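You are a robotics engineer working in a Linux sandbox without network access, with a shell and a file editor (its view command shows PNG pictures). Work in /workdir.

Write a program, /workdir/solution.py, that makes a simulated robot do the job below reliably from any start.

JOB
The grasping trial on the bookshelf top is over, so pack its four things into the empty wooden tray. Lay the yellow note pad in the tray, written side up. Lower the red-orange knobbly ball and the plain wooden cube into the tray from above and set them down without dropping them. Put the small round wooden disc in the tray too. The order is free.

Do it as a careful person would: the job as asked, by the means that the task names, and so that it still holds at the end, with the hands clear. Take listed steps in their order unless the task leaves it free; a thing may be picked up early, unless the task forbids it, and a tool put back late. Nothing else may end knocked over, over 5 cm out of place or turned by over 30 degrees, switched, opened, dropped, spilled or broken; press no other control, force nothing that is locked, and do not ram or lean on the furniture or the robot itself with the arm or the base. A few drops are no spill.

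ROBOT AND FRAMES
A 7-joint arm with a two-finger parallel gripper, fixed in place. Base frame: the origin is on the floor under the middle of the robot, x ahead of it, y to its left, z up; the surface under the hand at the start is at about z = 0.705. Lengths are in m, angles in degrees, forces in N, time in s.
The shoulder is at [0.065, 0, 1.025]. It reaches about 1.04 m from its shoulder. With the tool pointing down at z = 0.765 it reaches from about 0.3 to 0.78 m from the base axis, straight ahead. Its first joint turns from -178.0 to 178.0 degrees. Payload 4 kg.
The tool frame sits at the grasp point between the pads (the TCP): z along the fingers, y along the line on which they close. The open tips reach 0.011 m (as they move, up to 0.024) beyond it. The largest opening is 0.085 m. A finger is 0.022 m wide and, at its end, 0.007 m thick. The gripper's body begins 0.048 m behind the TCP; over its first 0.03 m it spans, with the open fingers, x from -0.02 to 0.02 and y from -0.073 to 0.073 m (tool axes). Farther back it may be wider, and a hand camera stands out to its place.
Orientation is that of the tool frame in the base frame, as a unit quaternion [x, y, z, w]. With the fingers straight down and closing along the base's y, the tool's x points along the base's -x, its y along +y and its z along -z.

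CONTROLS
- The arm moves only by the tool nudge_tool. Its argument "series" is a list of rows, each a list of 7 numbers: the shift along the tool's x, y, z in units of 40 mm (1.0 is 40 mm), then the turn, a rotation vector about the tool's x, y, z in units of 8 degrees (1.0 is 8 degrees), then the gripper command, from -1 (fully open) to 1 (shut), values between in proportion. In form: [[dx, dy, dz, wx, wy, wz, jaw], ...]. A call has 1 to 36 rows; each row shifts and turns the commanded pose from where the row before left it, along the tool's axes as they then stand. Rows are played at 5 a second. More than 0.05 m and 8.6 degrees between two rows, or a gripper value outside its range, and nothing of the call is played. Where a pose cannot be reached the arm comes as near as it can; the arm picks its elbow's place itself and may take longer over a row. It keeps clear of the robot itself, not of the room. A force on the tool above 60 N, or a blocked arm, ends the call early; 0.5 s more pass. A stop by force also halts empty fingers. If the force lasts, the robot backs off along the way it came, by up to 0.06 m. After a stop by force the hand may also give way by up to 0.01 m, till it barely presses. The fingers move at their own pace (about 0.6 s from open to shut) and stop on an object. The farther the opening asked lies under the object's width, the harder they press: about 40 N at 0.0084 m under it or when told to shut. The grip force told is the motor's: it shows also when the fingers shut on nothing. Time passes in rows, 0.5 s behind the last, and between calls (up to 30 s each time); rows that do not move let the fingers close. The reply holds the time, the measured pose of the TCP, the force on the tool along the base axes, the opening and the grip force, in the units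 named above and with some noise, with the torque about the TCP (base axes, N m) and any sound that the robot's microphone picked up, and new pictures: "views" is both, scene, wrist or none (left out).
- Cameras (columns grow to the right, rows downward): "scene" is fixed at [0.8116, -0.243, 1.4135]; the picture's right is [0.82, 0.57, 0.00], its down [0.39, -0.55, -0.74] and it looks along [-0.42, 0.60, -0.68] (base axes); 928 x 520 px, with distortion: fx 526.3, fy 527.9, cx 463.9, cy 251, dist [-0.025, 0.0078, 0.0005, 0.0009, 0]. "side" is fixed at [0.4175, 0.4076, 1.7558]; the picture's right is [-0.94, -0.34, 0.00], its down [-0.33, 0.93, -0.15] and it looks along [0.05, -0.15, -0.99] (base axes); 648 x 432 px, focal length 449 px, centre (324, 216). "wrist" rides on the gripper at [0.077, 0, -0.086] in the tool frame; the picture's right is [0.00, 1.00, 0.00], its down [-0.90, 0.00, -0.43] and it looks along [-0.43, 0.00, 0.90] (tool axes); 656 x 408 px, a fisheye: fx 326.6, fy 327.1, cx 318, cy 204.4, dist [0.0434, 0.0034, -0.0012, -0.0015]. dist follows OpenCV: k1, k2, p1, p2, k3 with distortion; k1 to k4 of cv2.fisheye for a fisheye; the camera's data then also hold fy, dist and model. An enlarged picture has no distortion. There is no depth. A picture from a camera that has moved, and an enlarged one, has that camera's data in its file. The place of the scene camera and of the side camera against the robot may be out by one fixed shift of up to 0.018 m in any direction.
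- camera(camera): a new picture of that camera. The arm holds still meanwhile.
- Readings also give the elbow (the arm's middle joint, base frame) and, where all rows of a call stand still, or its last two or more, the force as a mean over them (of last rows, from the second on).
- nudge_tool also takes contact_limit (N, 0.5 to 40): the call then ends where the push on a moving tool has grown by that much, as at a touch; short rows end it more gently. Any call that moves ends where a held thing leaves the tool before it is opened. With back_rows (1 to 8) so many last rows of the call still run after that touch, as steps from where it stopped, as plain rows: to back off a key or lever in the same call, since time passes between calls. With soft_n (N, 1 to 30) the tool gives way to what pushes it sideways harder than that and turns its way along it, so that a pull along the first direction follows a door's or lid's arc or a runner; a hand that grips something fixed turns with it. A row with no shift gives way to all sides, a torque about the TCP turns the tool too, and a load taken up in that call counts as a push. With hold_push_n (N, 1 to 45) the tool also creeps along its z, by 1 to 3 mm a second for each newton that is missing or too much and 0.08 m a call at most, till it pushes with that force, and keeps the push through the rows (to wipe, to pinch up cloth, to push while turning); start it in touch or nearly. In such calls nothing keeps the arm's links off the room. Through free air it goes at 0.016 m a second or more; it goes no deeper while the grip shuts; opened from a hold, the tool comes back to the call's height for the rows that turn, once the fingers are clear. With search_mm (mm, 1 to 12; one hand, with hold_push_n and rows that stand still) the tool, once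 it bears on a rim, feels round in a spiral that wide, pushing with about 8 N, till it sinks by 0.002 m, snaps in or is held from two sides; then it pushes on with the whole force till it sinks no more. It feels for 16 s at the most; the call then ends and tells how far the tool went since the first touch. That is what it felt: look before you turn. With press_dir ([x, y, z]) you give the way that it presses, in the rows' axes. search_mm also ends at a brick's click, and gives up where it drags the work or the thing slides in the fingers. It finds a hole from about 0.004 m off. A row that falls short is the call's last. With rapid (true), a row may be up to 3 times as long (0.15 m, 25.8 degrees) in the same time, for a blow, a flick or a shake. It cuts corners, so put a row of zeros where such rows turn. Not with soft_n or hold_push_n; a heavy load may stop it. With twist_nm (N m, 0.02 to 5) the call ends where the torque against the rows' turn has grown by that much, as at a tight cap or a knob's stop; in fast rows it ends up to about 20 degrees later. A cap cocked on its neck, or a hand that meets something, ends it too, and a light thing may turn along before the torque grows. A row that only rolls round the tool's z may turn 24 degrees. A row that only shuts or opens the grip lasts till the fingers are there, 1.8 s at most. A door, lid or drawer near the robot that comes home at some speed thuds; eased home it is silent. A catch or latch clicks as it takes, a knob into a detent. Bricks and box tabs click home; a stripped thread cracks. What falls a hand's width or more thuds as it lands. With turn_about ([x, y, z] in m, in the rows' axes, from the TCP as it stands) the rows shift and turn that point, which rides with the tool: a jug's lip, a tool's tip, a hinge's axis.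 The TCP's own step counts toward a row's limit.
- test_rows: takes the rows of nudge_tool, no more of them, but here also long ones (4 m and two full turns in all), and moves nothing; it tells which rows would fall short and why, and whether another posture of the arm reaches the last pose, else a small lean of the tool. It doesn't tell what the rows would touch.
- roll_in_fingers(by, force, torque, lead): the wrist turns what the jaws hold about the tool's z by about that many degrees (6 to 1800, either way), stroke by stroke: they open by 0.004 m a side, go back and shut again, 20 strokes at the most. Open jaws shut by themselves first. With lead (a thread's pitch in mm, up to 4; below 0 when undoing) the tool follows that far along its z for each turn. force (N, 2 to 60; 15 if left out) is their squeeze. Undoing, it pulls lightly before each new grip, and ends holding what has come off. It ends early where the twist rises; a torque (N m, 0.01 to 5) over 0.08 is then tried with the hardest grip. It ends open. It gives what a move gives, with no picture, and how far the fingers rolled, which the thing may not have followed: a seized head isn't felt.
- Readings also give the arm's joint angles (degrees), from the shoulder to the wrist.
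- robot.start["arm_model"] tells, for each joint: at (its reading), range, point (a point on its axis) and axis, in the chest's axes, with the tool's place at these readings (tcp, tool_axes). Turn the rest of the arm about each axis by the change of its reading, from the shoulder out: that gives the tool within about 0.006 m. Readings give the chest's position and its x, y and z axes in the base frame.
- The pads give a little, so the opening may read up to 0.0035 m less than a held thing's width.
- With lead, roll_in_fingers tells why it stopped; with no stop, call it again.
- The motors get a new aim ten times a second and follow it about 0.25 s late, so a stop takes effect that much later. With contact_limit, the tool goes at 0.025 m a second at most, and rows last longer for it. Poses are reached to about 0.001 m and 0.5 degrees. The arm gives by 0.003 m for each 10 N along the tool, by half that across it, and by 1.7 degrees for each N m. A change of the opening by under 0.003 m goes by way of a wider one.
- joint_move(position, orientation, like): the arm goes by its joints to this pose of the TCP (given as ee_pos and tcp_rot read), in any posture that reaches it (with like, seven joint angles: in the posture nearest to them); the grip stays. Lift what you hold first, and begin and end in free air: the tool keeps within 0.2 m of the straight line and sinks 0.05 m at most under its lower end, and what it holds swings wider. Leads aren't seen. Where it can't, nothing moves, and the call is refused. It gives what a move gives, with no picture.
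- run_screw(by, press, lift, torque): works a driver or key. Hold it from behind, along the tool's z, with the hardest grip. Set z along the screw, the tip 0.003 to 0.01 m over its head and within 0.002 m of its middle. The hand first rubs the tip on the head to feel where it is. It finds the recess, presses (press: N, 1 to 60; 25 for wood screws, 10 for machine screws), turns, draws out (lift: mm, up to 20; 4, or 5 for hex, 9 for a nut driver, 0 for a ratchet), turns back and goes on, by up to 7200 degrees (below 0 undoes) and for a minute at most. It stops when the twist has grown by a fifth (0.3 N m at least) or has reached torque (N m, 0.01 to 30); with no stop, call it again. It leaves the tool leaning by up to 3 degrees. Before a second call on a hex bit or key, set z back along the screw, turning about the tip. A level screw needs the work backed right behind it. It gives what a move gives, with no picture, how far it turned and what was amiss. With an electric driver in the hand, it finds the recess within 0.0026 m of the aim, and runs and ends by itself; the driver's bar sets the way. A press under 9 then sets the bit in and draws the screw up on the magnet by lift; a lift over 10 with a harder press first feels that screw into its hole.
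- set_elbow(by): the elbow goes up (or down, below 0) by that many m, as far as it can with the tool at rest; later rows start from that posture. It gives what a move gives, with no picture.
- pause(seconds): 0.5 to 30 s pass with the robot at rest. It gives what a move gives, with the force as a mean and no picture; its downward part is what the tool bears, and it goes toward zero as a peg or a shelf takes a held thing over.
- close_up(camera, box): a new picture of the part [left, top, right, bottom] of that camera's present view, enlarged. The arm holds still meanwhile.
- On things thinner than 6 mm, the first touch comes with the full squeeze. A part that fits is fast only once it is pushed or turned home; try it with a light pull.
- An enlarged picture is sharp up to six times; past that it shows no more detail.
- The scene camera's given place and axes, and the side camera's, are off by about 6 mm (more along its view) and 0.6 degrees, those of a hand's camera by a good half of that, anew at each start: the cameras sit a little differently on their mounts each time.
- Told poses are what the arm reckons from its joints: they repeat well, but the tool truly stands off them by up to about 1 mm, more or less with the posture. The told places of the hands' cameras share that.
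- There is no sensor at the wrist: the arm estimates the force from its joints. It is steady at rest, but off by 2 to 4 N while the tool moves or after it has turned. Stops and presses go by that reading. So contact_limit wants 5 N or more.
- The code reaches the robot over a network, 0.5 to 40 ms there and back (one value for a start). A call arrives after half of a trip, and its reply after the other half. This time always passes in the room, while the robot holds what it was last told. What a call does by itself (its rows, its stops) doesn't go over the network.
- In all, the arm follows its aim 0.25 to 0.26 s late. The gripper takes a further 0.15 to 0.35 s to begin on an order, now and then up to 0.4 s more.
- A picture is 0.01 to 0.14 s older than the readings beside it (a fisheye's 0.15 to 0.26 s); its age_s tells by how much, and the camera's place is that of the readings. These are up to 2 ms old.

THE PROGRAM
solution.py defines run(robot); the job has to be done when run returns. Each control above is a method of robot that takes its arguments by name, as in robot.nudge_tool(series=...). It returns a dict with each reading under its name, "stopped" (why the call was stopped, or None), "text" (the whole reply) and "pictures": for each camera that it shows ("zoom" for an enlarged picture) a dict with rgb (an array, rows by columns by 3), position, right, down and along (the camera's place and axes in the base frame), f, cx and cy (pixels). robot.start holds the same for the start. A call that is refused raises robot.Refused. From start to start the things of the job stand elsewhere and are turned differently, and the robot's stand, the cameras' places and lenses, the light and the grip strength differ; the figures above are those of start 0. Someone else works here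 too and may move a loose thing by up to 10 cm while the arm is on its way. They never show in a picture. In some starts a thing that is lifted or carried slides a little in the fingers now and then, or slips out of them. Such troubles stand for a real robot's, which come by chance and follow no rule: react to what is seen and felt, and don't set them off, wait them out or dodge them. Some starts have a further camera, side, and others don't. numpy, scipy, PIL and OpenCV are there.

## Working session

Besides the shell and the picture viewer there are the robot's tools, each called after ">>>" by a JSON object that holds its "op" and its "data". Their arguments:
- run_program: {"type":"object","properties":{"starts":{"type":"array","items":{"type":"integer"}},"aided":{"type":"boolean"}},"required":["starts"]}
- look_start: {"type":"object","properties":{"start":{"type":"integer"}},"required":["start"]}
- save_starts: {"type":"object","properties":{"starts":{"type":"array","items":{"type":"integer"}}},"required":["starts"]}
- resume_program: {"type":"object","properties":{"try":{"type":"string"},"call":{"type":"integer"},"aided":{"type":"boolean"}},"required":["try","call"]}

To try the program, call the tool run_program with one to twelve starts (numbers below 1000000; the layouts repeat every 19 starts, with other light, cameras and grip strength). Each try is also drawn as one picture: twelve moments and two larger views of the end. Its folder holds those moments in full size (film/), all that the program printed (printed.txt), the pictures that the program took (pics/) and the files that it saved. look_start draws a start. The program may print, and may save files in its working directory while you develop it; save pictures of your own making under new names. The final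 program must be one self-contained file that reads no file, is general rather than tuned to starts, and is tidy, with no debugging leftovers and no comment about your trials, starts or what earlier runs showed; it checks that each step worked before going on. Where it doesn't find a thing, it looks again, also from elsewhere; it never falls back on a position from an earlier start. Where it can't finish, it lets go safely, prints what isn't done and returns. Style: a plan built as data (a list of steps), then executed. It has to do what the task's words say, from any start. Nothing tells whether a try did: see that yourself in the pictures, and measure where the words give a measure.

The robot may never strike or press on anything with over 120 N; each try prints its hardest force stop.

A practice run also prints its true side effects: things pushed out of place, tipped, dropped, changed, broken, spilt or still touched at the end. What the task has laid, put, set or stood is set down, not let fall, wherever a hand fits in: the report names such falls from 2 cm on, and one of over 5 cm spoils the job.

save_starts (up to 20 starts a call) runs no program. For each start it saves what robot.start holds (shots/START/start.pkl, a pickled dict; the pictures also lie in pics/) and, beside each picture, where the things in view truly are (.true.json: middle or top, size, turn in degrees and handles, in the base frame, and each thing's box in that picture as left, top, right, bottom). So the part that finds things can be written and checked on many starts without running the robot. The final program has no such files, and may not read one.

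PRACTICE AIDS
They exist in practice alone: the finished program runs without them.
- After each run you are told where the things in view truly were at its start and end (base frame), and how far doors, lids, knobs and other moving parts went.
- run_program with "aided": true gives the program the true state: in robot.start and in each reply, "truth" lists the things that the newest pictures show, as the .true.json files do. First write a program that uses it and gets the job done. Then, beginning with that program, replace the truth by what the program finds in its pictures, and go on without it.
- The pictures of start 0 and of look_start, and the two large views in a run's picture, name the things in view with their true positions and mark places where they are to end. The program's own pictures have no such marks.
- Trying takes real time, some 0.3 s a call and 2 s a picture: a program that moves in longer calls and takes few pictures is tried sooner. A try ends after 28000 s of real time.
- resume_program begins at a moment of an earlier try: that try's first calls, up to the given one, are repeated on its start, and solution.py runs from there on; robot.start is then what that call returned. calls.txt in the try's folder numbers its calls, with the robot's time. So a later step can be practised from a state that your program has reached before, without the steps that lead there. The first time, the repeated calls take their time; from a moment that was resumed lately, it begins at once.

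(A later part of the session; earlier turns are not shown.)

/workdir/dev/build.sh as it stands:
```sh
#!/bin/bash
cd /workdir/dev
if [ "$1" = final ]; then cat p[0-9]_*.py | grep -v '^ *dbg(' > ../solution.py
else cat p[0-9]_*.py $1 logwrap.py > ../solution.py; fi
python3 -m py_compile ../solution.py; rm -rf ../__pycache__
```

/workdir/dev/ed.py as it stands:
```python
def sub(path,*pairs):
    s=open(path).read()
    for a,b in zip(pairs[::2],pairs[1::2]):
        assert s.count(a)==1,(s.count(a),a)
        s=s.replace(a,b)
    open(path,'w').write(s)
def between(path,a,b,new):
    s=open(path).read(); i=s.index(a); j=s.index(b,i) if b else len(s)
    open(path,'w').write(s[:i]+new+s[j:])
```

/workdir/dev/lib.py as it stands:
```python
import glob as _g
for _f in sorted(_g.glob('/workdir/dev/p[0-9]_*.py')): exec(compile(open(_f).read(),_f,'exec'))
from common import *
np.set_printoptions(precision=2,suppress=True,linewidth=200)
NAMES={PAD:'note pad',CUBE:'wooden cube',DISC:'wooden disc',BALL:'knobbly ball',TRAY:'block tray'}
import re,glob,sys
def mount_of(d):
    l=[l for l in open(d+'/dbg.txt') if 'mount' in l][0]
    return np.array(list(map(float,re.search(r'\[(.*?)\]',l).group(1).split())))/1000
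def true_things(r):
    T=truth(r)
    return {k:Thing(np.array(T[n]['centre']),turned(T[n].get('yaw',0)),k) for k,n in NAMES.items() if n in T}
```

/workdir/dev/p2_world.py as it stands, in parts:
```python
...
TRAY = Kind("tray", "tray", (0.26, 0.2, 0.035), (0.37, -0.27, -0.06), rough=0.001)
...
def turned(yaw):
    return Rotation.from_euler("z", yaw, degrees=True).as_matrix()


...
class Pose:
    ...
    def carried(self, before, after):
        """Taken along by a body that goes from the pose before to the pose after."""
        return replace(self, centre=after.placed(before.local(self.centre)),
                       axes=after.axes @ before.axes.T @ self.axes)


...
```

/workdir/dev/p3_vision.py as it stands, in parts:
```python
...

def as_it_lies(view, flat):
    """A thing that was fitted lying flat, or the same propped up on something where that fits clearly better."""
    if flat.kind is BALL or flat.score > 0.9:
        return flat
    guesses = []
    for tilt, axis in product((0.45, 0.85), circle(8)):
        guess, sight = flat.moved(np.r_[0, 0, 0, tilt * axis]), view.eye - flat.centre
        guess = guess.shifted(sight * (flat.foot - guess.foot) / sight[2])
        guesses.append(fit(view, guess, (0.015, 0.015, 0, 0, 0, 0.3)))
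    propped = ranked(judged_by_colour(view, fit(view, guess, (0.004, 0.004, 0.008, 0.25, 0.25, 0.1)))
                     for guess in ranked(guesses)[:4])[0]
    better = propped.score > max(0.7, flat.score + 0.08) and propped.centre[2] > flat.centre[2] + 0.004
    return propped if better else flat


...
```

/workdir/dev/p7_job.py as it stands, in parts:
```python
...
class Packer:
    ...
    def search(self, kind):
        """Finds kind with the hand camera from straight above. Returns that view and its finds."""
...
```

```bash
cd /workdir/dev && cat p6_arm.py p7_job.py; cat inj_move.py logwrap.py
```

```text
# ---------------------------------------------------------------------------------------------
# Moving
# ---------------------------------------------------------------------------------------------

class Arm:
    """Takes the tool along straight lines and keeps the newest reply."""
    ROW_SHIFT, ROW_TURN, ROW_TIME, MOST_ROWS = 0.04, 8.0, 0.2, 36

    def __init__(self, robot):
        self.robot, self.reply, self.asked_opening = robot, robot.start, FULL_OPENING

    @property
    def pose(self):
        return tool_pose(self.reply)

    @property
    def opening(self):
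        return self.reply["opening"]

    def line(self, start, goal, speed):
        """Poses a row apart from start to goal; the hand turns the way round that its last joint allows."""
        yaws = [heading(pose.axes[:, 1]) for pose in (start, goal)]
        joint = self.reply["joint angles"][6] - wrapped(bearing(goal.centre) - bearing(start.centre))
        turn = wrapped(yaws[1] - yaws[0])
        if abs(turn) > 10:
            turn = wrapped(joint + turn) - joint
        leans = Rotation.from_matrix([turned(-yaw) @ pose.axes for yaw, pose in zip(yaws, (start, goal))])
        angle = abs(turn) + np.degrees((leans[0].inv() * leans[1]).magnitude())
        way = goal.centre - start.centre
        count = int(max(np.linalg.norm(way) / (speed * self.ROW_TIME), angle / self.ROW_TURN)) + 1
        return [Pose(start.centre + share * way,
                     turned(yaws[0] + share * turn) @ Slerp([0, 1], leans)(share).as_matrix())
                for share in np.linspace(0, 1, count + 1)[1:]]

    def play(self, goals, speed, rest, views="none", **options):
        """Goes through goals and then rests for so many rows. Returns why it was stopped, if it was."""
        poses = [self.pose]
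        for goal in goals:
            poses += self.line(poses[-1], goal, speed)
        poses += [poses[-1]] * rest
        rows = []
        for before, after in zip(poses, poses[1:]):
            turn = Rotation.from_matrix(before.axes.T @ after.axes).as_rotvec(degrees=True)
            rows.append(np.r_[before.local(after.centre) / self.ROW_SHIFT, turn / self.ROW_TURN,
                              1 - 2 * self.asked_opening / FULL_OPENING].tolist())
        while rows:
            series, rows = rows[:self.MOST_ROWS], rows[self.MOST_ROWS:]
            self.reply = self.robot.nudge_tool(series=series, views="none" if rows else views, **options)
            if self.reply["stopped"]:
                break
        return self.reply["stopped"]

    def move(self, *goals, speed=0.2):
        """Moves through free air."""
        stopped = self.play(goals, speed, rest=2)
        if stopped:
            raise Trouble(stopped)
        if np.linalg.norm(self.pose.placed(WRIST / 3) - goals[-1].placed(WRIST / 3)) > 0.015:
            raise Trouble("the arm fell short")

    def feel(self, goal, speed=0.025):
        """Moves slowly till the goal or till the tool touches something; returns whether it was stopped."""
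        return bool(self.play([goal], speed, rest=2, contact_limit=6))

    def set_opening(self, opening):
        self.asked_opening = opening
        self.play([], 0, rest=3)

    def picture(self, camera):
        return {**self.reply, **self.robot.camera(camera=camera)}

    def reset(self, towards):
        """Goes, in free air, to an elbow-up posture that faces a point."""
        angle = bearing(towards)
        position = SHOULDER + turned(angle) @ [0.42, 0, -0.07]
        orientation = Rotation.from_matrix(tool_axes(angle, 0)).as_quat()
        if self.pose.centre[2] < position[2]:
            self.play([self.pose.no_lower_than(position[2])], 0.2, rest=0)
        try:
            self.reply = self.robot.joint_move(position=position.tolist(), orientation=orientation.tolist(),
                                               like=[float(angle), 20, 0, 100, 0, 60, 0])
        except self.robot.Refused:
            self.play([Pose(position, tool_axes(angle, 0))], 0.2, rest=2)


# ---------------------------------------------------------------------------------------------
# The steps of the job
# ---------------------------------------------------------------------------------------------

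ORDER = (PAD, DISC, CUBE, BALL)              # the flat things first, so that the hand has room; what rolls last
ORIGIN = Pose(np.zeros(3), np.eye(3))
TRAVEL_Z = SHELF_Z + 0.15                    # the empty hand clears everything on the shelf from here up
GAZE = np.array([-0.26, 0.0, 0.966])         # the hand camera's line of sight past the fingers (tool frame)
SURE, LIKELY = 0.58, 0.4                     # scores: for a new find, and for a thing seen where it was expected
SHIFTING = (0.025, 0.025, 0, 0, 0, 0.3)      # spans within which a thing that lies flat is tracked
LEANING = (0.005,) * 3 + (0.1,) * 3          # and one that is propped up


class Packer:
    """Knows where the things were last seen and does the steps of the plan."""

    def __init__(self, robot):
        self.robot, self.arm, self.surroundings = robot, Arm(robot), Surroundings()
        self.fixed_cameras = [camera for camera in robot.start["pictures"] if camera != "wrist"]
        self.things = {}
        self.trust = {}          # how good a view each thing was measured in
        self.dropped = {}        # for each thing that has ever slipped out, whether it still lies as it fell
        self.mount = None
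        self.in_hand = None      # the held thing, in the tool frame

    # Looking

    def ground(self, kind):
        """The height that kind stands on, as a function of the place."""
        layers = [(self.things[other], thickness) for other, thickness in ((TRAY, TRAY_FLOOR), (PAD, PAD.size[2]))
                  if other in self.things and other.size[0] > kind.size[0]]
        return lambda point: SHELF_Z + sum(thickness for layer, thickness in layers if layer.covers(point))

    def in_tray(self, thing):
        tray = self.things[TRAY]
        return tray.covers(thing.hull, -TRAY_WALL / 2).all() and thing.foot < tray.top - 0.01

    def packed(self, but=None):
        return [thing for kind, thing in self.things.items() if kind not in (TRAY, but) and self.in_tray(thing)]

    def standing(self):
        """The things that are not in the hand."""
        return [thing for kind, thing in self.things.items() if not self.in_hand or kind is not self.in_hand.kind]

    def space(self, near, but):
        return Space(self.surroundings, self.standing(), near, but)

    def look(self):
        return View(self.arm.picture("wrist"), "wrist", self.mount)

    def candidates(self, view, kind, near):
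        """Poses of kind in the hand camera's view. What has fallen may lean on something or stand on edge."""
        found = detect(view, kind, near, 0.15 if kind is TRAY else 0.25, self.ground(kind))
        if self.dropped.get(kind):
            found = [as_it_lies(view, thing) for thing in found[:2]]
        if kind is DISC and kind in self.dropped:
            found += detect(view, kind, self.things[TRAY].centre, 0.22, self.ground(kind), on_edge=True)
        return ranked(found)

    def look_down_at(self, point):
        """Takes the hand above a place and measures all that shows there. Returns the view and the finds."""
        point = np.array([*point[:2], SHELF_Z + 0.02])
        for lean in range(10, 50, 5):
            axes = tool_axes(bearing(point), lean)
            pose = Pose(point - axes @ (0.27 * GAZE + self.mount), axes).no_lower_than(TRAVEL_Z)
            if np.linalg.norm((pose.placed(WRIST) - SHOULDER)[:2]) < 0.55:
                break
        self.arm.move(self.arm.pose.no_lower_than(TRAVEL_Z), pose)
        view, finds = self.check_hold() if self.in_hand else self.look(), {}
        for kind in (TRAY, *ORDER):
            finds.update({kind: thing for thing in self.candidates(view, kind, point)[:1]})
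            if kind in finds and finds[kind].score > SURE:
                trust = finds[kind].score - 2 * np.linalg.norm((finds[kind].centre - point)[:2])
                if trust > self.trust.get(kind, 0):
                    self.things[kind], self.trust[kind] = finds[kind], trust
        self.surroundings.add(view, [thing for thing in finds.values() if thing.score > SURE] + self.standing())
        dbg("  look", self.arm.reply["t"], point[:2].round(3), [(k.name, f.centre[:2].round(4).tolist(), round(float(f.score), 2)) for k, f in finds.items() if f.score > 0.3])
        return view, finds

    def sightings(self, views, kind):
        """Where the fixed cameras' views suggest that kind is, the likeliest first."""
        found = [thing for view in views for thing in detect(view, kind, SHOULDER, 0.95, self.ground(kind))]
        return ranked(thing for thing in found if thing.score > LIKELY)

    def places_to_look(self, kind):
        """Where it was last seen, where the fixed cameras now see something like it, then all over the shelf."""
        if kind in self.things:
            yield self.things[kind].centre
        views = [View(self.arm.picture(camera), camera) for camera in self.fixed_cameras]
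        yield from [thing.centre for thing in self.sightings(views, kind)[:4]]
        spots = SHOULDER * [1, 1, 0] + SHELF_Z * UP + np.concatenate([0.45 * circle(16), 0.67 * circle(24)])
        wood = np.max([view.at(cv2.blur(view.likeness(SHELF_TINT), (61, 61)), spots) for view in views], 0)
        yield from sorted(spots[wood > 0.2], key=lambda spot: np.linalg.norm(spot - self.arm.pose.centre))[:8]

    def search(self, kind):
        """Finds kind with the hand camera from straight above. Returns that view and its finds."""
        for place in self.places_to_look(kind):
            for _ in range(3):
                view, finds = self.look_down_at(place)
                thing = finds.get(kind)
                if not thing or thing.score < LIKELY:
                    break
                if np.linalg.norm((thing.centre - place)[:2]) > 0.05:
                    place = thing.centre
                elif thing.score > SURE:
                    self.things[kind], self.trust[kind] = thing, 1.0
                    return view, finds
                else:
                    break
        raise Trouble(f"the {kind.name} is nowhere to be seen")

    # Holding

    @property
    def held(self):
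        return self.in_hand.carried(ORIGIN, self.arm.pose)

    def holds(self):
        """Whether the fingers stand as far apart as the thing that they should hold is wide."""
        kind = self.in_hand and self.in_hand.kind
        return bool(kind) and self.arm.asked_opening + 0.004 < self.arm.opening < kind.size[0] + 0.004

    def check_hold(self):
        """Measures whether the held thing has slid in the fingers, and returns the view past it."""
        if not self.holds():
            raise Trouble("it slipped out of the fingers")
        view = self.look()
        self.in_hand = track_in_hand(view.from_tool(), self.in_hand)
        dbg("  hold", self.arm.reply["t"], (self.in_hand.centre * 1000).round(1), round(self.in_hand.tilt, 1), round(self.in_hand.score, 2), self.arm.opening)
        view.hide(self.held.hull)
        return view

    def check_tray(self, view):
        """Sees that the tray's edges, as far as they show, are still where they were measured."""
        score = fit(view, self.things[TRAY], (0.005, 0.005, 0, 0, 0, 0.03), share=0).score
        dbg("  tray", round(score, 2))
        if 0 < score < 0.66:
            raise Trouble("the tray has moved")

    def carrying_height(self, goal):
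        """How high the foot of the held thing has to be for it and the hand to pass over all on the way to goal."""
        start, tops = self.arm.pose.centre, SHELF_Z + self.surroundings.heights(self.standing())
        for thing in self.standing():
            tops = np.maximum(tops, thing.top * thing.covers(self.surroundings.cells))
        aside = self.surroundings.distances_from_way(start, goal)
        points = np.vstack([self.arm.pose.placed(hand_points(opening_for(self.in_hand.kind))), self.held.hull])
        radii, heights = np.linalg.norm((points - start)[:, :2], axis=1), points[:, 2] - self.held.foot
        needs = [tops[aside < radius + 0.02].max() - heights[radii >= radius].min()
                 for radius in np.arange(0, radii.max(), 0.01)]
        return max(*needs, self.things[TRAY].top) + 0.02

    def place_for_held(self):
        kind, tray = self.in_hand.kind, self.things[TRAY]
        slot = choose_slot(kind, tray, self.packed(but=kind))
        place, clearance = choose_place(self.space(tray.centre, kind), self.held, self.arm.pose, tray, slot)
        dbg("  place", place.centre.round(4), slot.round(4), round(heading(place.axes[:, 0])), round(clearance, 4))
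        if clearance < LEAST_ROOM:
            raise Trouble("the tray has no room for it within reach")
        return place

    def let_go(self):
        """Opens the fingers just enough and draws the hand straight up; on its next move it opens fully."""
        if self.in_hand:
            kind = self.in_hand.kind
            self.things[kind] = self.held
            if kind in self.dropped or not self.holds():
                self.dropped[kind] = not self.holds()
            if self.arm.opening > self.arm.asked_opening + 0.002:
                self.arm.set_opening(min(FULL_OPENING, max(opening_for(kind), self.arm.opening + 0.006)))
        self.in_hand = None
        self.arm.move(self.arm.pose.no_lower_than(TRAVEL_Z - 0.04), speed=0.08)
        self.arm.asked_opening = FULL_OPENING

    # The steps

    def survey(self):
        """Finds the things roughly in the fixed cameras, takes up a good posture and calibrates the hand camera."""
        views = [View(self.robot.start, camera) for camera in self.fixed_cameras]
        for kind in (TRAY, *ORDER):
            self.things.update({kind: thing for thing in self.sightings(views, kind)[:1]})
        self.arm.reset(towards=self.things.get(TRAY, self.arm.pose).centre)
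        replies = (self.robot.start, self.arm.picture("wrist"), self.arm.picture("wrist"))
        self.mount = np.median([camera_mount(reply) for reply in replies], 0)
        dbg("  mount", self.mount * 1000, self.arm.reply["joint angles"])

    def locate(self, kind):
        """Measures the tray, the thing and what stands between them, all anew."""
        self.surroundings = Surroundings()
        self.find_tray(kind)
        self.search(kind)
        aside = self.surroundings.distances_from_way(self.things[kind].centre, self.things[TRAY].centre)
        for side in (-90, 90, -90):      # what seems to stand high on the way is looked at from the side
            heights = self.surroundings.heights(self.standing())
            doubtful = (heights > TRAY.size[2]) & (aside < 0.12)
            if doubtful.any():
                spot = self.surroundings.cells[doubtful][aside[doubtful].argmin()]
                self.look_down_at(spot + turned(bearing(spot) + side) @ [0.08, 0, 0])

    def grasp(self, kind):
        """Comes down on the thing in stages, measuring it again at each, and closes the fingers on it."""
        slot = choose_slot(kind, self.things[TRAY], self.packed(but=kind))
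        for side in [*circle(4) @ turned(bearing(self.things[kind].centre) - 45).T, None]:
            thing = self.things[kind]
            pose, clearance = choose_grasp(self.space(thing.centre, kind), thing, slot)
            dbg("  grasp", pose.centre.round(4), round(heading(pose.axes[:, 0])), round(np.degrees(np.arcsin(pose.axes[2, 0]))), round(clearance, 4))
            if clearance > ROOM / 2 or side is None:
                break
            self.look_down_at(thing.centre + 0.1 * side)
        if clearance < LEAST_ROOM:
            raise Trouble("the fingers have no room round it")
        self.arm.asked_opening = opening_for(kind)
        tips = pose.placed(hand_points(opening_for(kind)))[:, 2].min()
        self.arm.move(pose.no_lower_than(TRAVEL_Z), pose.raised(0.075))
        for lift in (thing.top + 0.01 - tips, 0.0, None):
            seen = track(self.look(), thing, SHIFTING if thing.tilt < 1 else LEANING)
            dbg("  stage", self.arm.reply["t"], ((seen.centre - thing.centre) * 1000).round(1), (self.arm.pose.local(seen.centre) * 1000).round(1), round(seen.score, 2))
            if seen.score < SURE or np.linalg.norm(seen.centre - thing.centre) > 0.006:
                raise Trouble("it has moved")
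            pose, thing = pose.carried(thing, seen), seen
            if lift is not None and self.arm.feel(pose.raised(lift)):
                raise Trouble("the hand met something on its way down")
        self.in_hand = thing.carried(self.arm.pose, ORIGIN)
        self.arm.set_opening(kind.size[0] - kind.give - 0.012)
        dbg("  grip", self.arm.opening, self.arm.reply["gripper_force"], self.arm.reply["joint angles"])
        if not self.holds():
            raise Trouble("the fingers did not close on it")

    def carry(self, _):
        """Lifts the thing just clear of all on its way and takes it over its place in the tray."""
        height = self.carrying_height(self.place_for_held().centre)
        dbg("  height", round(height - SHELF_Z, 3))
        self.arm.move(self.arm.pose.raised(height - self.held.foot), speed=0.08)
        self.check_hold()
        if self.in_hand.score < LIKELY:      # it may hang lower than is known
            height += 0.03
        lifted, place = self.arm.pose.raised(height - self.held.foot), self.place_for_held()
        self.arm.move(lifted, place.raised(height - SHELF_Z - TRAY_FLOOR), speed=0.12)

    def set_down(self, _):
        """Lowers the thing till it touches the tray's floor, and only then lets go."""
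        floor = SHELF_Z + TRAY_FLOOR
        self.check_tray(self.check_hold())
        place = self.place_for_held()
        self.arm.move(place.no_lower_than(self.arm.pose.centre[2]), speed=0.08)
        touched = self.arm.feel(place.raised(0.012))
        self.check_tray(self.check_hold())
        touched = touched or self.arm.feel(self.arm.pose.raised(floor - 0.01 - self.held.foot), speed=0.01)
        dbg("  down", touched, round(self.held.foot - floor, 4), (self.arm.pose.centre - place.centre).round(4))
        if not (touched and self.holds() and self.held.foot < floor + 0.015):
            raise Trouble("it did not come down on the tray's floor")
        self.let_go()

    def confirm(self, kind):
        """Sees that the thing lies in the tray as it should."""
        view, finds = self.find_tray(kind)
        if kind not in finds or finds[kind].score < LIKELY or not self.in_tray(finds[kind]):
            raise Trouble("it is not in the tray")
        if self.dropped.get(kind):
            raise Trouble("it got into the tray without being set down")
        if kind is PAD and not shows_writing(view, finds[kind]):
            raise Trouble("its written side is not up")

    def find_tray(self, _):
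        """Measures the tray and what is in it anew."""
        if abs(self.arm.reply["joint angles"][2]) > 40:      # the elbow has swung out
            self.arm.reset(towards=self.arm.pose.centre)
        self.trust = {}
        return self.search(TRAY)

    def free_hand(self, _):
        """Sets down what is still held right where it is, and takes the open hand up."""
        if self.holds():
            self.arm.feel(self.arm.pose.raised(SHELF_Z - 0.005 - self.held.foot), speed=0.015)
        self.let_go()


# ---------------------------------------------------------------------------------------------
# The plan
# ---------------------------------------------------------------------------------------------

Step = namedtuple("Step", "action kind")
PLACING = (Packer.carry, Packer.set_down, Packer.confirm)
PACKING = (Packer.locate, Packer.grasp, *PLACING)
ROUNDS, TRIES_A_ROUND = 3, 4


def steps(actions, *kinds):
    return [Step(action, kind) for kind in kinds for action in actions]


def remedy(failures, holding):
    """The actions that follow a failed step, the so-manieth for its thing in this round."""
    if failures > TRIES_A_ROUND:
        return []
    if failures == TRIES_A_ROUND:
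        return [Packer.free_hand]
    if holding:
        return [Packer.find_tray, *PLACING]
    return [Packer.free_hand, *PACKING]


def execute(plan, packer):
    """Does the steps, mending the plan where one fails. Returns the things that are not done, and why."""
    failures, undone = Counter(), {}
    while plan:
        (action, kind), *plan = plan
        dbg(action.__name__, kind and kind.name, packer.arm.reply["t"])
        try:
            action(packer, kind)
            if action is Packer.confirm:
                undone.pop(kind, None)
        except (Trouble, packer.robot.Refused) as trouble:
            dbg("TROUBLE", trouble); print(action.__name__[:4], kind.name[-4:], int(packer.arm.reply["t"]), str(trouble)[-22:], end="; ")
            failures[kind] += 1
            undone[kind] = trouble
            rest = list(dropwhile(lambda step: step.kind is kind, plan))
            plan = steps(remedy(failures[kind], packer.holds()), kind) + rest
    return undone


def run(robot):
    packer, undone = Packer(robot), ORDER
    packer.survey()
    for _ in range(ROUNDS):
        undone = execute(steps(PACKING, *undone) + steps([Packer.confirm], *ORDER), packer)
        if not undone:
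            print("All four things are in the tray.")
            return
    for kind, trouble in undone.items():
        print(f"Not done: the {kind.name} ({trouble}).")


# ---- development only: falsifies where the program believes the thing, and later the tray, to be ----
import sys as _sys, random as _random, zlib as _zlib
_rng = _random.Random(); _done = set()
def _shift(p, kinds, about, lo=0.01):
    a = _rng.uniform(0, 360); r = _rng.uniform(lo, 0.1)
    before = Pose(about.centre, np.eye(3)); after = Pose(about.centre + turned(a) @ [r, 0, 0], turned(_rng.uniform(-15, 15)))
    for k in kinds: p.things[k] = p.things[k].carried(before, after)
    dbg('INJECTED SHIFT', [k.name for k in kinds], round(r, 3), round(a))
_grasp, _carry = Packer.grasp, Packer.carry
def grasp(p, kind):
    if ('g', kind) not in _done:
        _done.add(('g', kind)); _shift(p, [kind], p.things[kind])
    _grasp(p, kind)
def carry(p, kind):
    if ('c', kind) not in _done:
        _done.add(('c', kind)); _shift(p, [TRAY] + [t.kind for t in p.packed(but=kind)], p.things[TRAY])
    _carry(p, kind)
PLACING = (carry, *PLACING[1:]); PACKING = (Packer.locate, grasp, *PLACING)
_run0 = run
def run(robot):
    _rng.seed(_zlib.crc32(robot.start['pictures']['scene']['rgb'].tobytes()))
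    robot.start['pictures'].pop('side', None)
    _run0(robot)


# ---- development wrapper (not part of the final program) ----
_run = run
def run(robot):
    import pickle, time as _t
    log = []
    import builtins, functools
    globals()['dbg'] = functools.partial(builtins.print, file=open('dbg.txt', 'w'), flush=True)
    class W:
        Refused = robot.Refused
        start = robot.start
        def __getattr__(self, name):
            f = getattr(robot, name)
            def g(**kw):
                r = f(**kw)
                log.append((name, kw, r))
                return r
            return g
    log.append(('start', {}, robot.start))
    try:
        _run(W())
    finally:
        import cv2, copy
        out = []
        for n, kw, r in log:
            r = dict(r)
            r['pictures'] = {c: {**p, 'rgb': cv2.imencode('.png', p['rgb'])[1]} for c, p in (r.get('pictures') or {}).items()}
            out.append((n, kw, r))
        pickle.dump(out, open('log.pkl', 'wb'))
        print('cpu', round(_t.process_time(), 1))
```

```bash
cd /workdir && ls runs/017* | head -30; ls runs | tail -5; d=$(ls -d runs/017*/*218* 2>/dev/null || ls -d runs/*218* | tail -1); echo $d; tail -60 $d/dbg.txt | cut -c1-260; cat dev/show.py
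```

```text
runs/017_start215:
calls.txt
dbg.txt
film
film.png
log.pkl
pics
printed.txt
solution.py

runs/017_start216:
calls.txt
dbg.txt
film
film.png
log.pkl
pics
printed.txt
solution.py

runs/017_start217:
calls.txt
dbg.txt
film
film.png
log.pkl
pics
printed.txt
solution.py

017_start215
017_start216
017_start217
017_start218
017_start219
runs/017_start218
  look 577.7 [0.707 0.173] [('note pad', [0.5518, 0.147], 0.63), ('wooden cube', [0.8881, 0.0084], 0.39)]
  look 580.9 [0.552 0.147] [('note pad', [0.5491, 0.1459], 0.51), ('wooden disc', [0.5072, 0.2136], 0.3), ('wooden cube', [0.5624, 0.1473], 0.52)]
  look 584.2 [0.73 0.  ] [('note pad', [0.5223, 0.1192], 0.31), ('wooden disc', [0.5348, 0.104], 0.34), ('wooden cube', [0.5299, 0.1047], 0.34), ('knobbly ball', [0.7945, -0.155], 0.3)]
TROUBLE the note pad is nowhere to be seen
free_hand note pad 584.2
locate note pad 586.6
  look 590.7 [0.488 0.588] [('tray', [0.4883, 0.588], 0.68), ('wooden disc', [0.4164, 0.5965], 0.88), ('wooden cube', [0.5615, 0.5824], 0.83), ('knobbly ball', [0.4985, 0.5161], 0.78)]
  look 595.1 [0.552 0.147] [('note pad', [0.5049, 0.1898], 0.42), ('wooden disc', [0.5747, 0.1469], 0.36), ('wooden cube', [0.563, 0.1476], 0.52)]
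  look 598.0 [0.505 0.19 ] [('note pad', [0.5034, 0.1907], 0.5), ('wooden disc', [0.513, 0.451], 0.31), ('wooden cube', [0.5065, 0.2026], 0.5)]
  look 602.8 [0.497 0.521] [('tray', [0.4884, 0.5883], 0.62), ('wooden disc', [0.4171, 0.5963], 0.86), ('wooden cube', [0.5618, 0.5822], 0.66), ('knobbly ball', [0.4987, 0.5167], 0.76)]
  look 606.1 [0.378 0.318] [('note pad', [0.5019, 0.1931], 0.53), ('wooden disc', [0.5559, 0.166], 0.35), ('wooden cube', [0.5263, 0.185], 0.43)]
  look 609.2 [0.502 0.193] [('note pad', [0.5027, 0.191], 0.52), ('wooden disc', [0.5123, 0.4508], 0.31), ('wooden cube', [0.5056, 0.2034], 0.49)]
  look 612.7 [0.64  0.335] [('note pad', [0.5062, 0.1964], 0.4), ('wooden cube', [0.5616, 0.5826], 0.73), ('knobbly ball', [0.4852, 0.5221], 0.73)]
  look 615.8 [0.506 0.196] [('note pad', [0.5028, 0.1912], 0.51), ('wooden disc', [0.5691, 0.1529], 0.31), ('wooden cube', [0.5061, 0.2041], 0.5)]
  look 619.9 [0.232 0.416] [('wooden disc', [0.0543, 0.411], 0.36), ('wooden cube', [0.0393, 0.3901], 0.3), ('knobbly ball', [0.1401, 0.4928], 0.31)]
  look 623.8 [0.476 0.172] [('note pad', [0.5019, 0.1903], 0.51), ('wooden cube', [0.4759, 0.1739], 0.51), ('knobbly ball', [0.5617, 0.0714], 0.33)]
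  look 627.1 [0.707 0.173] [('note pad', [0.5513, 0.1468], 0.63), ('wooden cube', [0.8875, 0.0086], 0.39)]
  look 630.0 [0.551 0.147] [('note pad', [0.5043, 0.1895], 0.44), ('wooden disc', [0.574, 0.1467], 0.36), ('wooden cube', [0.5622, 0.1472], 0.52)]
  look 632.9 [0.504 0.189] [('note pad', [0.5028, 0.1911], 0.51), ('wooden cube', [0.5059, 0.2031], 0.5)]
  look 636.5 [0.73 0.  ] [('note pad', [0.5374, 0.1239], 0.35), ('wooden disc', [0.5351, 0.104], 0.33), ('wooden cube', [0.5294, 0.1046], 0.34), ('knobbly ball', [0.7944, -0.155], 0.3)]
TROUBLE the note pad is nowhere to be seen
free_hand note pad 636.5
locate note pad 638.9
  look 643.1 [0.488 0.588] [('tray', [0.4887, 0.588], 0.68), ('wooden disc', [0.4167, 0.5965], 0.87), ('wooden cube', [0.562, 0.5824], 0.83), ('knobbly ball', [0.499, 0.5162], 0.78)]
  look 647.1 [0.551 0.147] [('note pad', [0.5046, 0.1887], 0.43), ('wooden disc', [0.5743, 0.1459], 0.36), ('wooden cube', [0.5627, 0.1466], 0.52)]
  look 650.0 [0.505 0.189] [('note pad', [0.5026, 0.191], 0.5), ('wooden cube', [0.5057, 0.2029], 0.49)]
  look 654.7 [0.497 0.521] [('tray', [0.4884, 0.588], 0.62), ('wooden disc', [0.417, 0.5964], 0.86), ('wooden cube', [0.5619, 0.5822], 0.67), ('knobbly ball', [0.4988, 0.5163], 0.75)]
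  look 658.0 [0.378 0.318] [('note pad', [0.5021, 0.1928], 0.44), ('wooden disc', [0.5562, 0.166], 0.35), ('wooden cube', [0.5264, 0.1849], 0.42)]
  look 661.3 [0.502 0.193] [('note pad', [0.5027, 0.1912], 0.51), ('wooden disc', [0.5689, 0.1523], 0.3), ('wooden cube', [0.5056, 0.2035], 0.5)]
  look 664.3 [0.64  0.335] [('note pad', [0.5063, 0.1964], 0.41), ('wooden disc', [0.4303, 0.2012], 0.32), ('wooden cube', [0.5616, 0.5822], 0.73), ('knobbly ball', [0.4927, 0.5231], 0.73)]
  look 667.6 [0.506 0.196] [('note pad', [0.503, 0.1912], 0.5), ('wooden disc', [0.5695, 0.1526], 0.3), ('wooden cube', [0.5064, 0.2041], 0.49), ('knobbly ball', [0.431, 0.2103], 0.31)]
  look 671.4 [0.232 0.416] [('wooden disc', [0.0535, 0.4103], 0.35)]
  look 675.1 [0.476 0.172] [('note pad', [0.485, 0.173], 0.52), ('wooden cube', [0.4761, 0.174], 0.51), ('knobbly ball', [0.5617, 0.0717], 0.36)]
  look 678.5 [0.707 0.173] [('note pad', [0.5513, 0.1468], 0.63)]
  look 681.5 [0.551 0.147] [('note pad', [0.505, 0.189], 0.41), ('wooden disc', [0.5746, 0.1463], 0.36), ('wooden cube', [0.5627, 0.147], 0.51)]
  look 684.1 [0.505 0.189] [('note pad', [0.5031, 0.1909], 0.51), ('wooden cube', [0.5064, 0.2028], 0.5), ('knobbly ball', [0.4313, 0.2101], 0.31)]
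  look 688.0 [0.73 0.  ] [('note pad', [0.5323, 0.1288], 0.34), ('wooden disc', [0.535, 0.1036], 0.34), ('wooden cube', [0.5274, 0.1056], 0.32)]
TROUBLE the note pad is nowhere to be seen
free_hand note pad 688.0
locate note pad 690.0
  look 694.2 [0.489 0.588] [('tray', [0.4885, 0.5873], 0.67), ('wooden disc', [0.4166, 0.5958], 0.86), ('wooden cube', [0.5615, 0.5817], 0.82), ('knobbly ball', [0.4993, 0.5153], 0.82)]
  look 698.4 [0.551 0.147] [('note pad', [0.5044, 0.1897], 0.43), ('wooden disc', [0.5741, 0.1469], 0.36), ('wooden cube', [0.5623, 0.1476], 0.51)]
  look 701.2 [0.504 0.19 ] [('note pad', [0.5029, 0.1912], 0.52), ('wooden cube', [0.5062, 0.2033], 0.49)]
  look 705.8 [0.497 0.521] [('tray', [0.4883, 0.5877], 0.61), ('wooden disc', [0.4168, 0.596], 0.84), ('wooden cube', [0.5617, 0.5817], 0.63), ('knobbly ball', [0.4923, 0.5105], 0.75)]
  look 709.0 [0.378 0.318] [('note pad', [0.5016, 0.193], 0.53), ('wooden disc', [0.5559, 0.1658], 0.34), ('wooden cube', [0.5264, 0.1846], 0.42)]
  look 712.4 [0.502 0.193] [('note pad', [0.5026, 0.1911], 0.52), ('wooden disc', [0.503, 0.2168], 0.3), ('wooden cube', [0.5055, 0.2036], 0.5), ('knobbly ball', [0.4302, 0.21], 0.31)]
  look 715.5 [0.64  0.335] [('note pad', [0.5065, 0.1963], 0.4), ('wooden disc', [0.4333, 0.2034], 0.33), ('wooden cube', [0.5618, 0.5819], 0.74), ('knobbly ball', [0.4858, 0.5213], 0.73)]
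  look 719.5 [0.232 0.416] [('wooden disc', [0.0527, 0.4114], 0.37)]
  look 723.1 [0.476 0.172] [('note pad', [0.4847, 0.173], 0.5), ('wooden cube', [0.4759, 0.1741], 0.5), ('knobbly ball', [0.5618, 0.0714], 0.34)]
  look 726.8 [0.707 0.173] [('note pad', [0.5511, 0.1468], 0.63), ('wooden cube', [0.8876, 0.0087], 0.39)]
  look 729.8 [0.551 0.147] [('note pad', [0.5489, 0.1455], 0.5), ('wooden cube', [0.5622, 0.1471], 0.5), ('knobbly ball', [0.4338, 0.2062], 0.42)]
  look 733.2 [0.73 0.  ] [('note pad', [0.5227, 0.1184], 0.34), ('wooden cube', [0.5306, 0.1041], 0.36), ('knobbly ball', [0.7944, -0.155], 0.3)]
TROUBLE the note pad is nowhere to be seen
free_hand note pad 733.2
confirm wooden disc 735.6
  look 743.2 [0.488 0.587] [('tray', [0.4886, 0.5879], 0.68), ('wooden disc', [0.4167, 0.5964], 0.88), ('wooden cube', [0.562, 0.5824], 0.74), ('knobbly ball', [0.4998, 0.5159], 0.84)]
confirm wooden cube 743.2
  look 745.6 [0.489 0.588] [('tray', [0.4885, 0.5885], 0.69), ('wooden disc', [0.4165, 0.5969], 0.87), ('wooden cube', [0.5619, 0.583], 0.76), ('knobbly ball', [0.4995, 0.5164], 0.84)]
confirm knobbly ball 745.6
  look 748.0 [0.488 0.588] [('tray', [0.4883, 0.5882], 0.68), ('wooden disc', [0.4164, 0.5966], 0.88), ('wooden cube', [0.5616, 0.5827], 0.77), ('knobbly ball', [0.4993, 0.5159], 0.82)]
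from lib import *
import sys
L=loadrun(sys.argv[1]); a,b=map(float,sys.argv[2:4]); ims=[]
for i,(n,k,r) in enumerate(L):
    if a<=r['t']<=b:
        if n!='camera': print(i,r['t'],n,len(k.get('series',[])),k.get('contact_limit',''),r['ee_pos'],'F',r['contact_force'],'o',r['opening'],r['gripper_force'],np.round(r['joint angles']).astype(int),(r['stopped'] or '')[:60])
        for c,p in r['pictures'].items():
            im=p['rgb'].copy(); cv2.putText(im,f"{i} {r['t']}",(5,25),0,0.9,(255,255,0),2); ims.append(im)
sheet(ims,'v1.jpg',cols=min(4,len(ims)),w=420)
```

```bash
cd /workdir && grep -n -m1 'locate knobbly' runs/017_start218/dbg.txt; awk '/locate knobbly/{f=1} f{print; n++} n>34{exit}' runs/017_start218/dbg.txt | cut -c1-260
```

```text
165:locate knobbly ball 249.5
locate knobbly ball 249.5
  look 251.8 [0.488 0.588] [('tray', [0.4884, 0.5881], 0.81), ('note pad', [0.502, 0.5306], 0.94), ('wooden disc', [0.4164, 0.5966], 0.87), ('wooden cube', [0.5617, 0.5827], 0.8)]
  look 255.2 [0.278 0.46 ] [('wooden disc', [0.1524, 0.5747], 0.47), ('knobbly ball', [0.2783, 0.4604], 0.93)]
  look 258.3 [0.417 0.532] [('tray', [0.4893, 0.5875], 0.56), ('note pad', [0.5031, 0.5299], 0.96), ('wooden disc', [0.4173, 0.5963], 0.9), ('knobbly ball', [0.2789, 0.4605], 0.77)]
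grasp knobbly ball 258.3
INJECTED SHIFT ['knobbly ball'] 0.016 187
  grasp [0.2628 0.4586 0.7369] 63 18 0.0701
  stage 261.6 [14.9  2.7  0. ] [-15.   12.1  74.7] 0.95
TROUBLE it has moved
free_hand knobbly ball 261.6
locate knobbly ball 262.8
  look 264.9 [0.488 0.588] [('tray', [0.4884, 0.5881], 0.8), ('note pad', [0.502, 0.5306], 0.94), ('wooden disc', [0.4164, 0.5966], 0.88), ('wooden cube', [0.5618, 0.5828], 0.74)]
  look 268.2 [0.263 0.459] [('note pad', [0.4946, 0.5191], 0.32), ('wooden disc', [0.1044, 0.4633], 0.41), ('knobbly ball', [0.278, 0.4602], 0.96)]
  look 271.8 [0.417 0.526] [('tray', [0.4892, 0.5877], 0.56), ('note pad', [0.5028, 0.5298], 0.96), ('wooden disc', [0.4171, 0.5964], 0.89), ('wooden cube', [0.1598, 0.5509], 0.46), ('knobbly ball', [0.2787, 0.4603], 0.71)]
grasp knobbly ball 271.8
  grasp [0.278  0.4602 0.7369] 60 18 0.0786
  stage 275.1 [-0.7  0.8  0. ] [-22.8  -0.9  72.6] 0.96
  stage 276.9 [-0.   0.3  0. ] [-17.7  -0.2  53.9] 0.96
  stage 280.4 [0.  0.3 0. ] [-0.5  0.2  1.1] 0.98
  grip 0.0468 36.6 [67.4, 44.6, 2.5, 112.9, -1.6, 4.8, -4.1]
carry knobbly ball 281.9
INJECTED SHIFT ['tray', 'note pad', 'wooden disc', 'wooden cube'] 0.056 68
  place [0.4778 0.682  0.7432] [0.4922 0.7076 0.7225] 52 0.0109
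  height 0.055
  hold 284.1 [-1.2  0.2  1.8] 17.7 0.97 0.0464
  place [0.4779 0.6823 0.744 ] [0.4922 0.7076 0.7225] 67 0.0107
set_down knobbly ball 288.3
  hold 288.3 [-1.4  0.2  2.3] 17.7 0.98 0.0464
  tray 0.38
TROUBLE the tray has moved
find_tray knobbly ball 288.3
  hold 290.8 [-1.6  0.2  2.8] 17.7 0.98 0.0464
  look 290.8 [0.509 0.64 ] [('tray', [0.4925, 0.5931], 0.67), ('wooden disc', [0.5438, 0.5685], 0.32), ('wooden cube', [0.5569, 0.5817], 0.64), ('knobbly ball', [0.3173, 0.6497], 0.33)]
carry knobbly ball 290.8
  place [0.4982 0.5162 0.7452] [0.5037 0.524  0.7225] 32 0.009
```

```bash
cd /workdir/dev && python3 - <<'E'
from ed import *
sub('p7_job.py','''        """Measures the tray and what is in it anew."""
''','''        """Measures the tray and what is in it anew; what does not show is taken to have moved with it."""
''','''        self.trust = {}
        return self.search(TRAY)
''','''        before, self.trust = self.things.get(TRAY), {}
        packed = self.packed() if before else []
        view, finds = self.search(TRAY)
        for thing in packed:
            if thing.kind not in self.trust:
                self.things[thing.kind] = thing.carried(before, same_way_round(finds[TRAY], before))
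        return view, finds
''')
sub('p3_vision.py','''def as_it_lies(view, flat):''','''def same_way_round(thing, like):
    """A thing whose two ends look alike, with its x axis towards the end nearer to that of like."""
    return thing if thing.axes[:, 0] @ like.axes[:, 0] > 0 else replace(thing, axes=thing.axes @ turned(180))


def as_it_lies(view, flat):''')
E
./build.sh inj_move.py
```

```text
(no output)
```

>>> {"op": "run_program", "data": {"starts": [217,218], "aided": true}}

```text
start 217: the program ran to its end; ended at 699 s after 409 calls; force stops 0; side effects: none; picture: runs/018_start217/film.png
truly, at the start (base frame, m): note pad middle [0.549, 0.099, 0.71], turned -43.0 degrees; block tray top [0.408, 0.637, 0.71], turned 58.0 degrees; knobbly ball middle [0.242, 0.495, 0.736]; wooden cube middle [0.289, 0.395, 0.73], turned 46.0 degrees; wooden disc middle [0.586, 0.408, 0.716], turned -133.0 degrees; block tray middle [0.408, 0.637, 0.722], turned 58.0 degrees; axis sketch middle [0.481, 0.195, 0.705], its own corners [[0.394, 0.207, 0.705], [0.496, 0.109, 0.705], [0.567, 0.182, 0.705], [0.466, 0.281, 0.705]], 100% lying open
truly, at the end (base frame, m): note pad middle [0.671, 0.008, 0.733], turned -97.0 degrees; block tray top [0.408, 0.637, 0.71], turned 58.0 degrees; knobbly ball middle [0.464, 0.663, 0.742]; wooden cube middle [0.393, 0.682, 0.736], turned 12.0 degrees; wooden disc middle [0.349, 0.615, 0.722], turned -105.0 degrees; block tray middle [0.408, 0.637, 0.722], turned 58.0 degrees; square peg middle [0.1, 0.68, 0.742], turned -55.0 degrees; square peg middle [0.022, 0.716, 0.742], turned -25.0 degrees; power adapter middle [0.661, 0.331, 0.716], turned -19.0 degrees; board marker middle [0.502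, 0.754, 1.217], turned 45.0 degrees; marker cap middle [0.46, 0.795, 1.217], turned 45.0 degrees; axis sketch middle [0.481, 0.195, 0.705], its own corners [[0.394, 0.207, 0.705], [0.496, 0.109, 0.705], [0.567, 0.182, 0.705], [0.466, 0.281, 0.705]], 100% lying open; marker cap middle [0.637, 0.602, 1.217], turned 45.0 degrees; board marker middle [0.633, 0.64, 1.217], turned -135.0 degrees; power adapter cord middle [0.691, 0.549, 0.584]
truly, parts that move: joystick turns from -20 (shut) to 20 (open) degrees: -0 at the start, -0 to 0.8 on the way, -0 at the end; controller power button slides from 0 (shut) to 2 (open) mm: -0 at the start, -0 to -0 on the way, -0 at the end; controller auto button slides from 0 (shut) to 2 (open) mm: -0 at the start, -0 to -0 on the way, -0 at the end; controller zero button slides from 0 (shut) to 2 (open) mm: -0 at the start, -0 to -0 on the way, -0 at the end; supply power button slides from 0 (shut) to 2 (open) mm: -0 at the start, -0 to -0 on the way, -0 at the end
gras  pad 30 it has moved; set_  pad 69 the tray has moved; find  pad 102  is nowhere to be seen; find  pad 136  is nowhere to be seen; gras disc 171 it has moved; set_ disc 204 the tray has moved; gras cube 239 it has moved; gras cube 251 it has moved; gras cube 266 it has moved; gras cube 282 it has moved; gras ball 295 it has moved; set_ ball 324 the tray has moved; conf  pad 354 it is not in the tray; conf cube 359 it is not in the tray; gras  pad 402 it has moved; gras  pad 433 it has moved; gras  pad 462 it has moved; gras  pad 492 it has moved; set_ cube 524 the tray has moved; conf  pad 565 it is not in the tray; gras  pad 598 it has moved; gras  pad 627 it has moved; gras  pad 657 it has moved; gras  pad 687 it has moved; Not done: the note pad (it has moved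).
cpu 166.6

start 218: the program ran to its end; ended at 312 s after 199 calls; force stops 0; side effects: none; picture: runs/018_start218/film.png
truly, at the start (base frame, m): note pad middle [0.623, 0.026, 0.71], turned -52.0 degrees; block tray top [0.488, 0.588, 0.71], turned 136.0 degrees; knobbly ball middle [0.277, 0.46, 0.736]; wooden cube middle [0.561, 0.336, 0.73], turned -70.0 degrees; wooden disc middle [0.261, 0.349, 0.716], turned 91.0 degrees; block tray middle [0.488, 0.588, 0.722], turned 136.0 degrees; square peg middle [0.099, 0.593, 0.742], turned -25.0 degrees; square peg middle [0.177, 0.558, 0.742], turned -55.0 degrees; peg board middle [-0.035, 0.699, 0.722], turned -45.0 degrees; square peg middle [-0.074, 0.738, 0.75], turned -45.0 degrees
truly, at the end (base frame, m): note pad middle [0.499, 0.526, 0.716], turned -44.0 degrees; block tray top [0.488, 0.588, 0.71], turned 136.0 degrees; knobbly ball middle [0.475, 0.655, 0.742]; wooden cube middle [0.562, 0.582, 0.736], turned -44.0 degrees; wooden disc middle [0.418, 0.595, 0.722], turned 92.0 degrees; block tray middle [0.488, 0.588, 0.722], turned 136.0 degrees; square peg middle [0.177, 0.558, 0.742], turned -55.0 degrees; square peg middle [0.099, 0.593, 0.742], turned -25.0 degrees; power adapter middle [0.696, 0.296, 0.716], turned -19.0 degrees; board marker middle [0.537, 0.719, 1.217], turned 45.0 degrees; axis sketch middle [0.516, 0.159, 0.705], its own corners [[0.43, 0.172, 0.705], [0.531, 0.073, 0.705], [0.602, 0.147, 0.705], [0.501, 0.245, 0.705]], 100% lying open; power adapter cord middle [0.727, 0.513, 0.584]; board marker middle [0.668, 0.604, 1.217], turned -135.0 degrees; marker cap middle [0.496, 0.76, 1.217], turned 45.0 degrees; power adapter plug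 middle [0.721, 0.605, 0.56], turned -45.0 degrees
truly, parts that move: joystick turns from -20 (shut) to 20 (open) degrees: -0 at the start, -0 to -0 on the way, -0 at the end; controller power button slides from 0 (shut) to 2 (open) mm: -0 at the start, -0 to -0 on the way, -0 at the end; controller auto button slides from 0 (shut) to 2 (open) mm: -0 at the start, -0 to -0 on the way, -0 at the end; controller zero button slides from 0 (shut) to 2 (open) mm: -0 at the start, -0 to -0 on the way, -0 at the end; supply power button slides from 0 (shut) to 2 (open) mm: -0 at the start, -0 to -0 on the way, -0 at the end
gras  pad 28 it has moved; set_  pad 68 the tray has moved; gras disc 105 it has moved; set_ disc 134 the tray has moved; gras cube 176 it has moved; set_ cube 212 the tray has moved; gras ball 250 it has moved; set_ ball 277 the tray has moved; All four things are in the tray.
cpu 72.2
```

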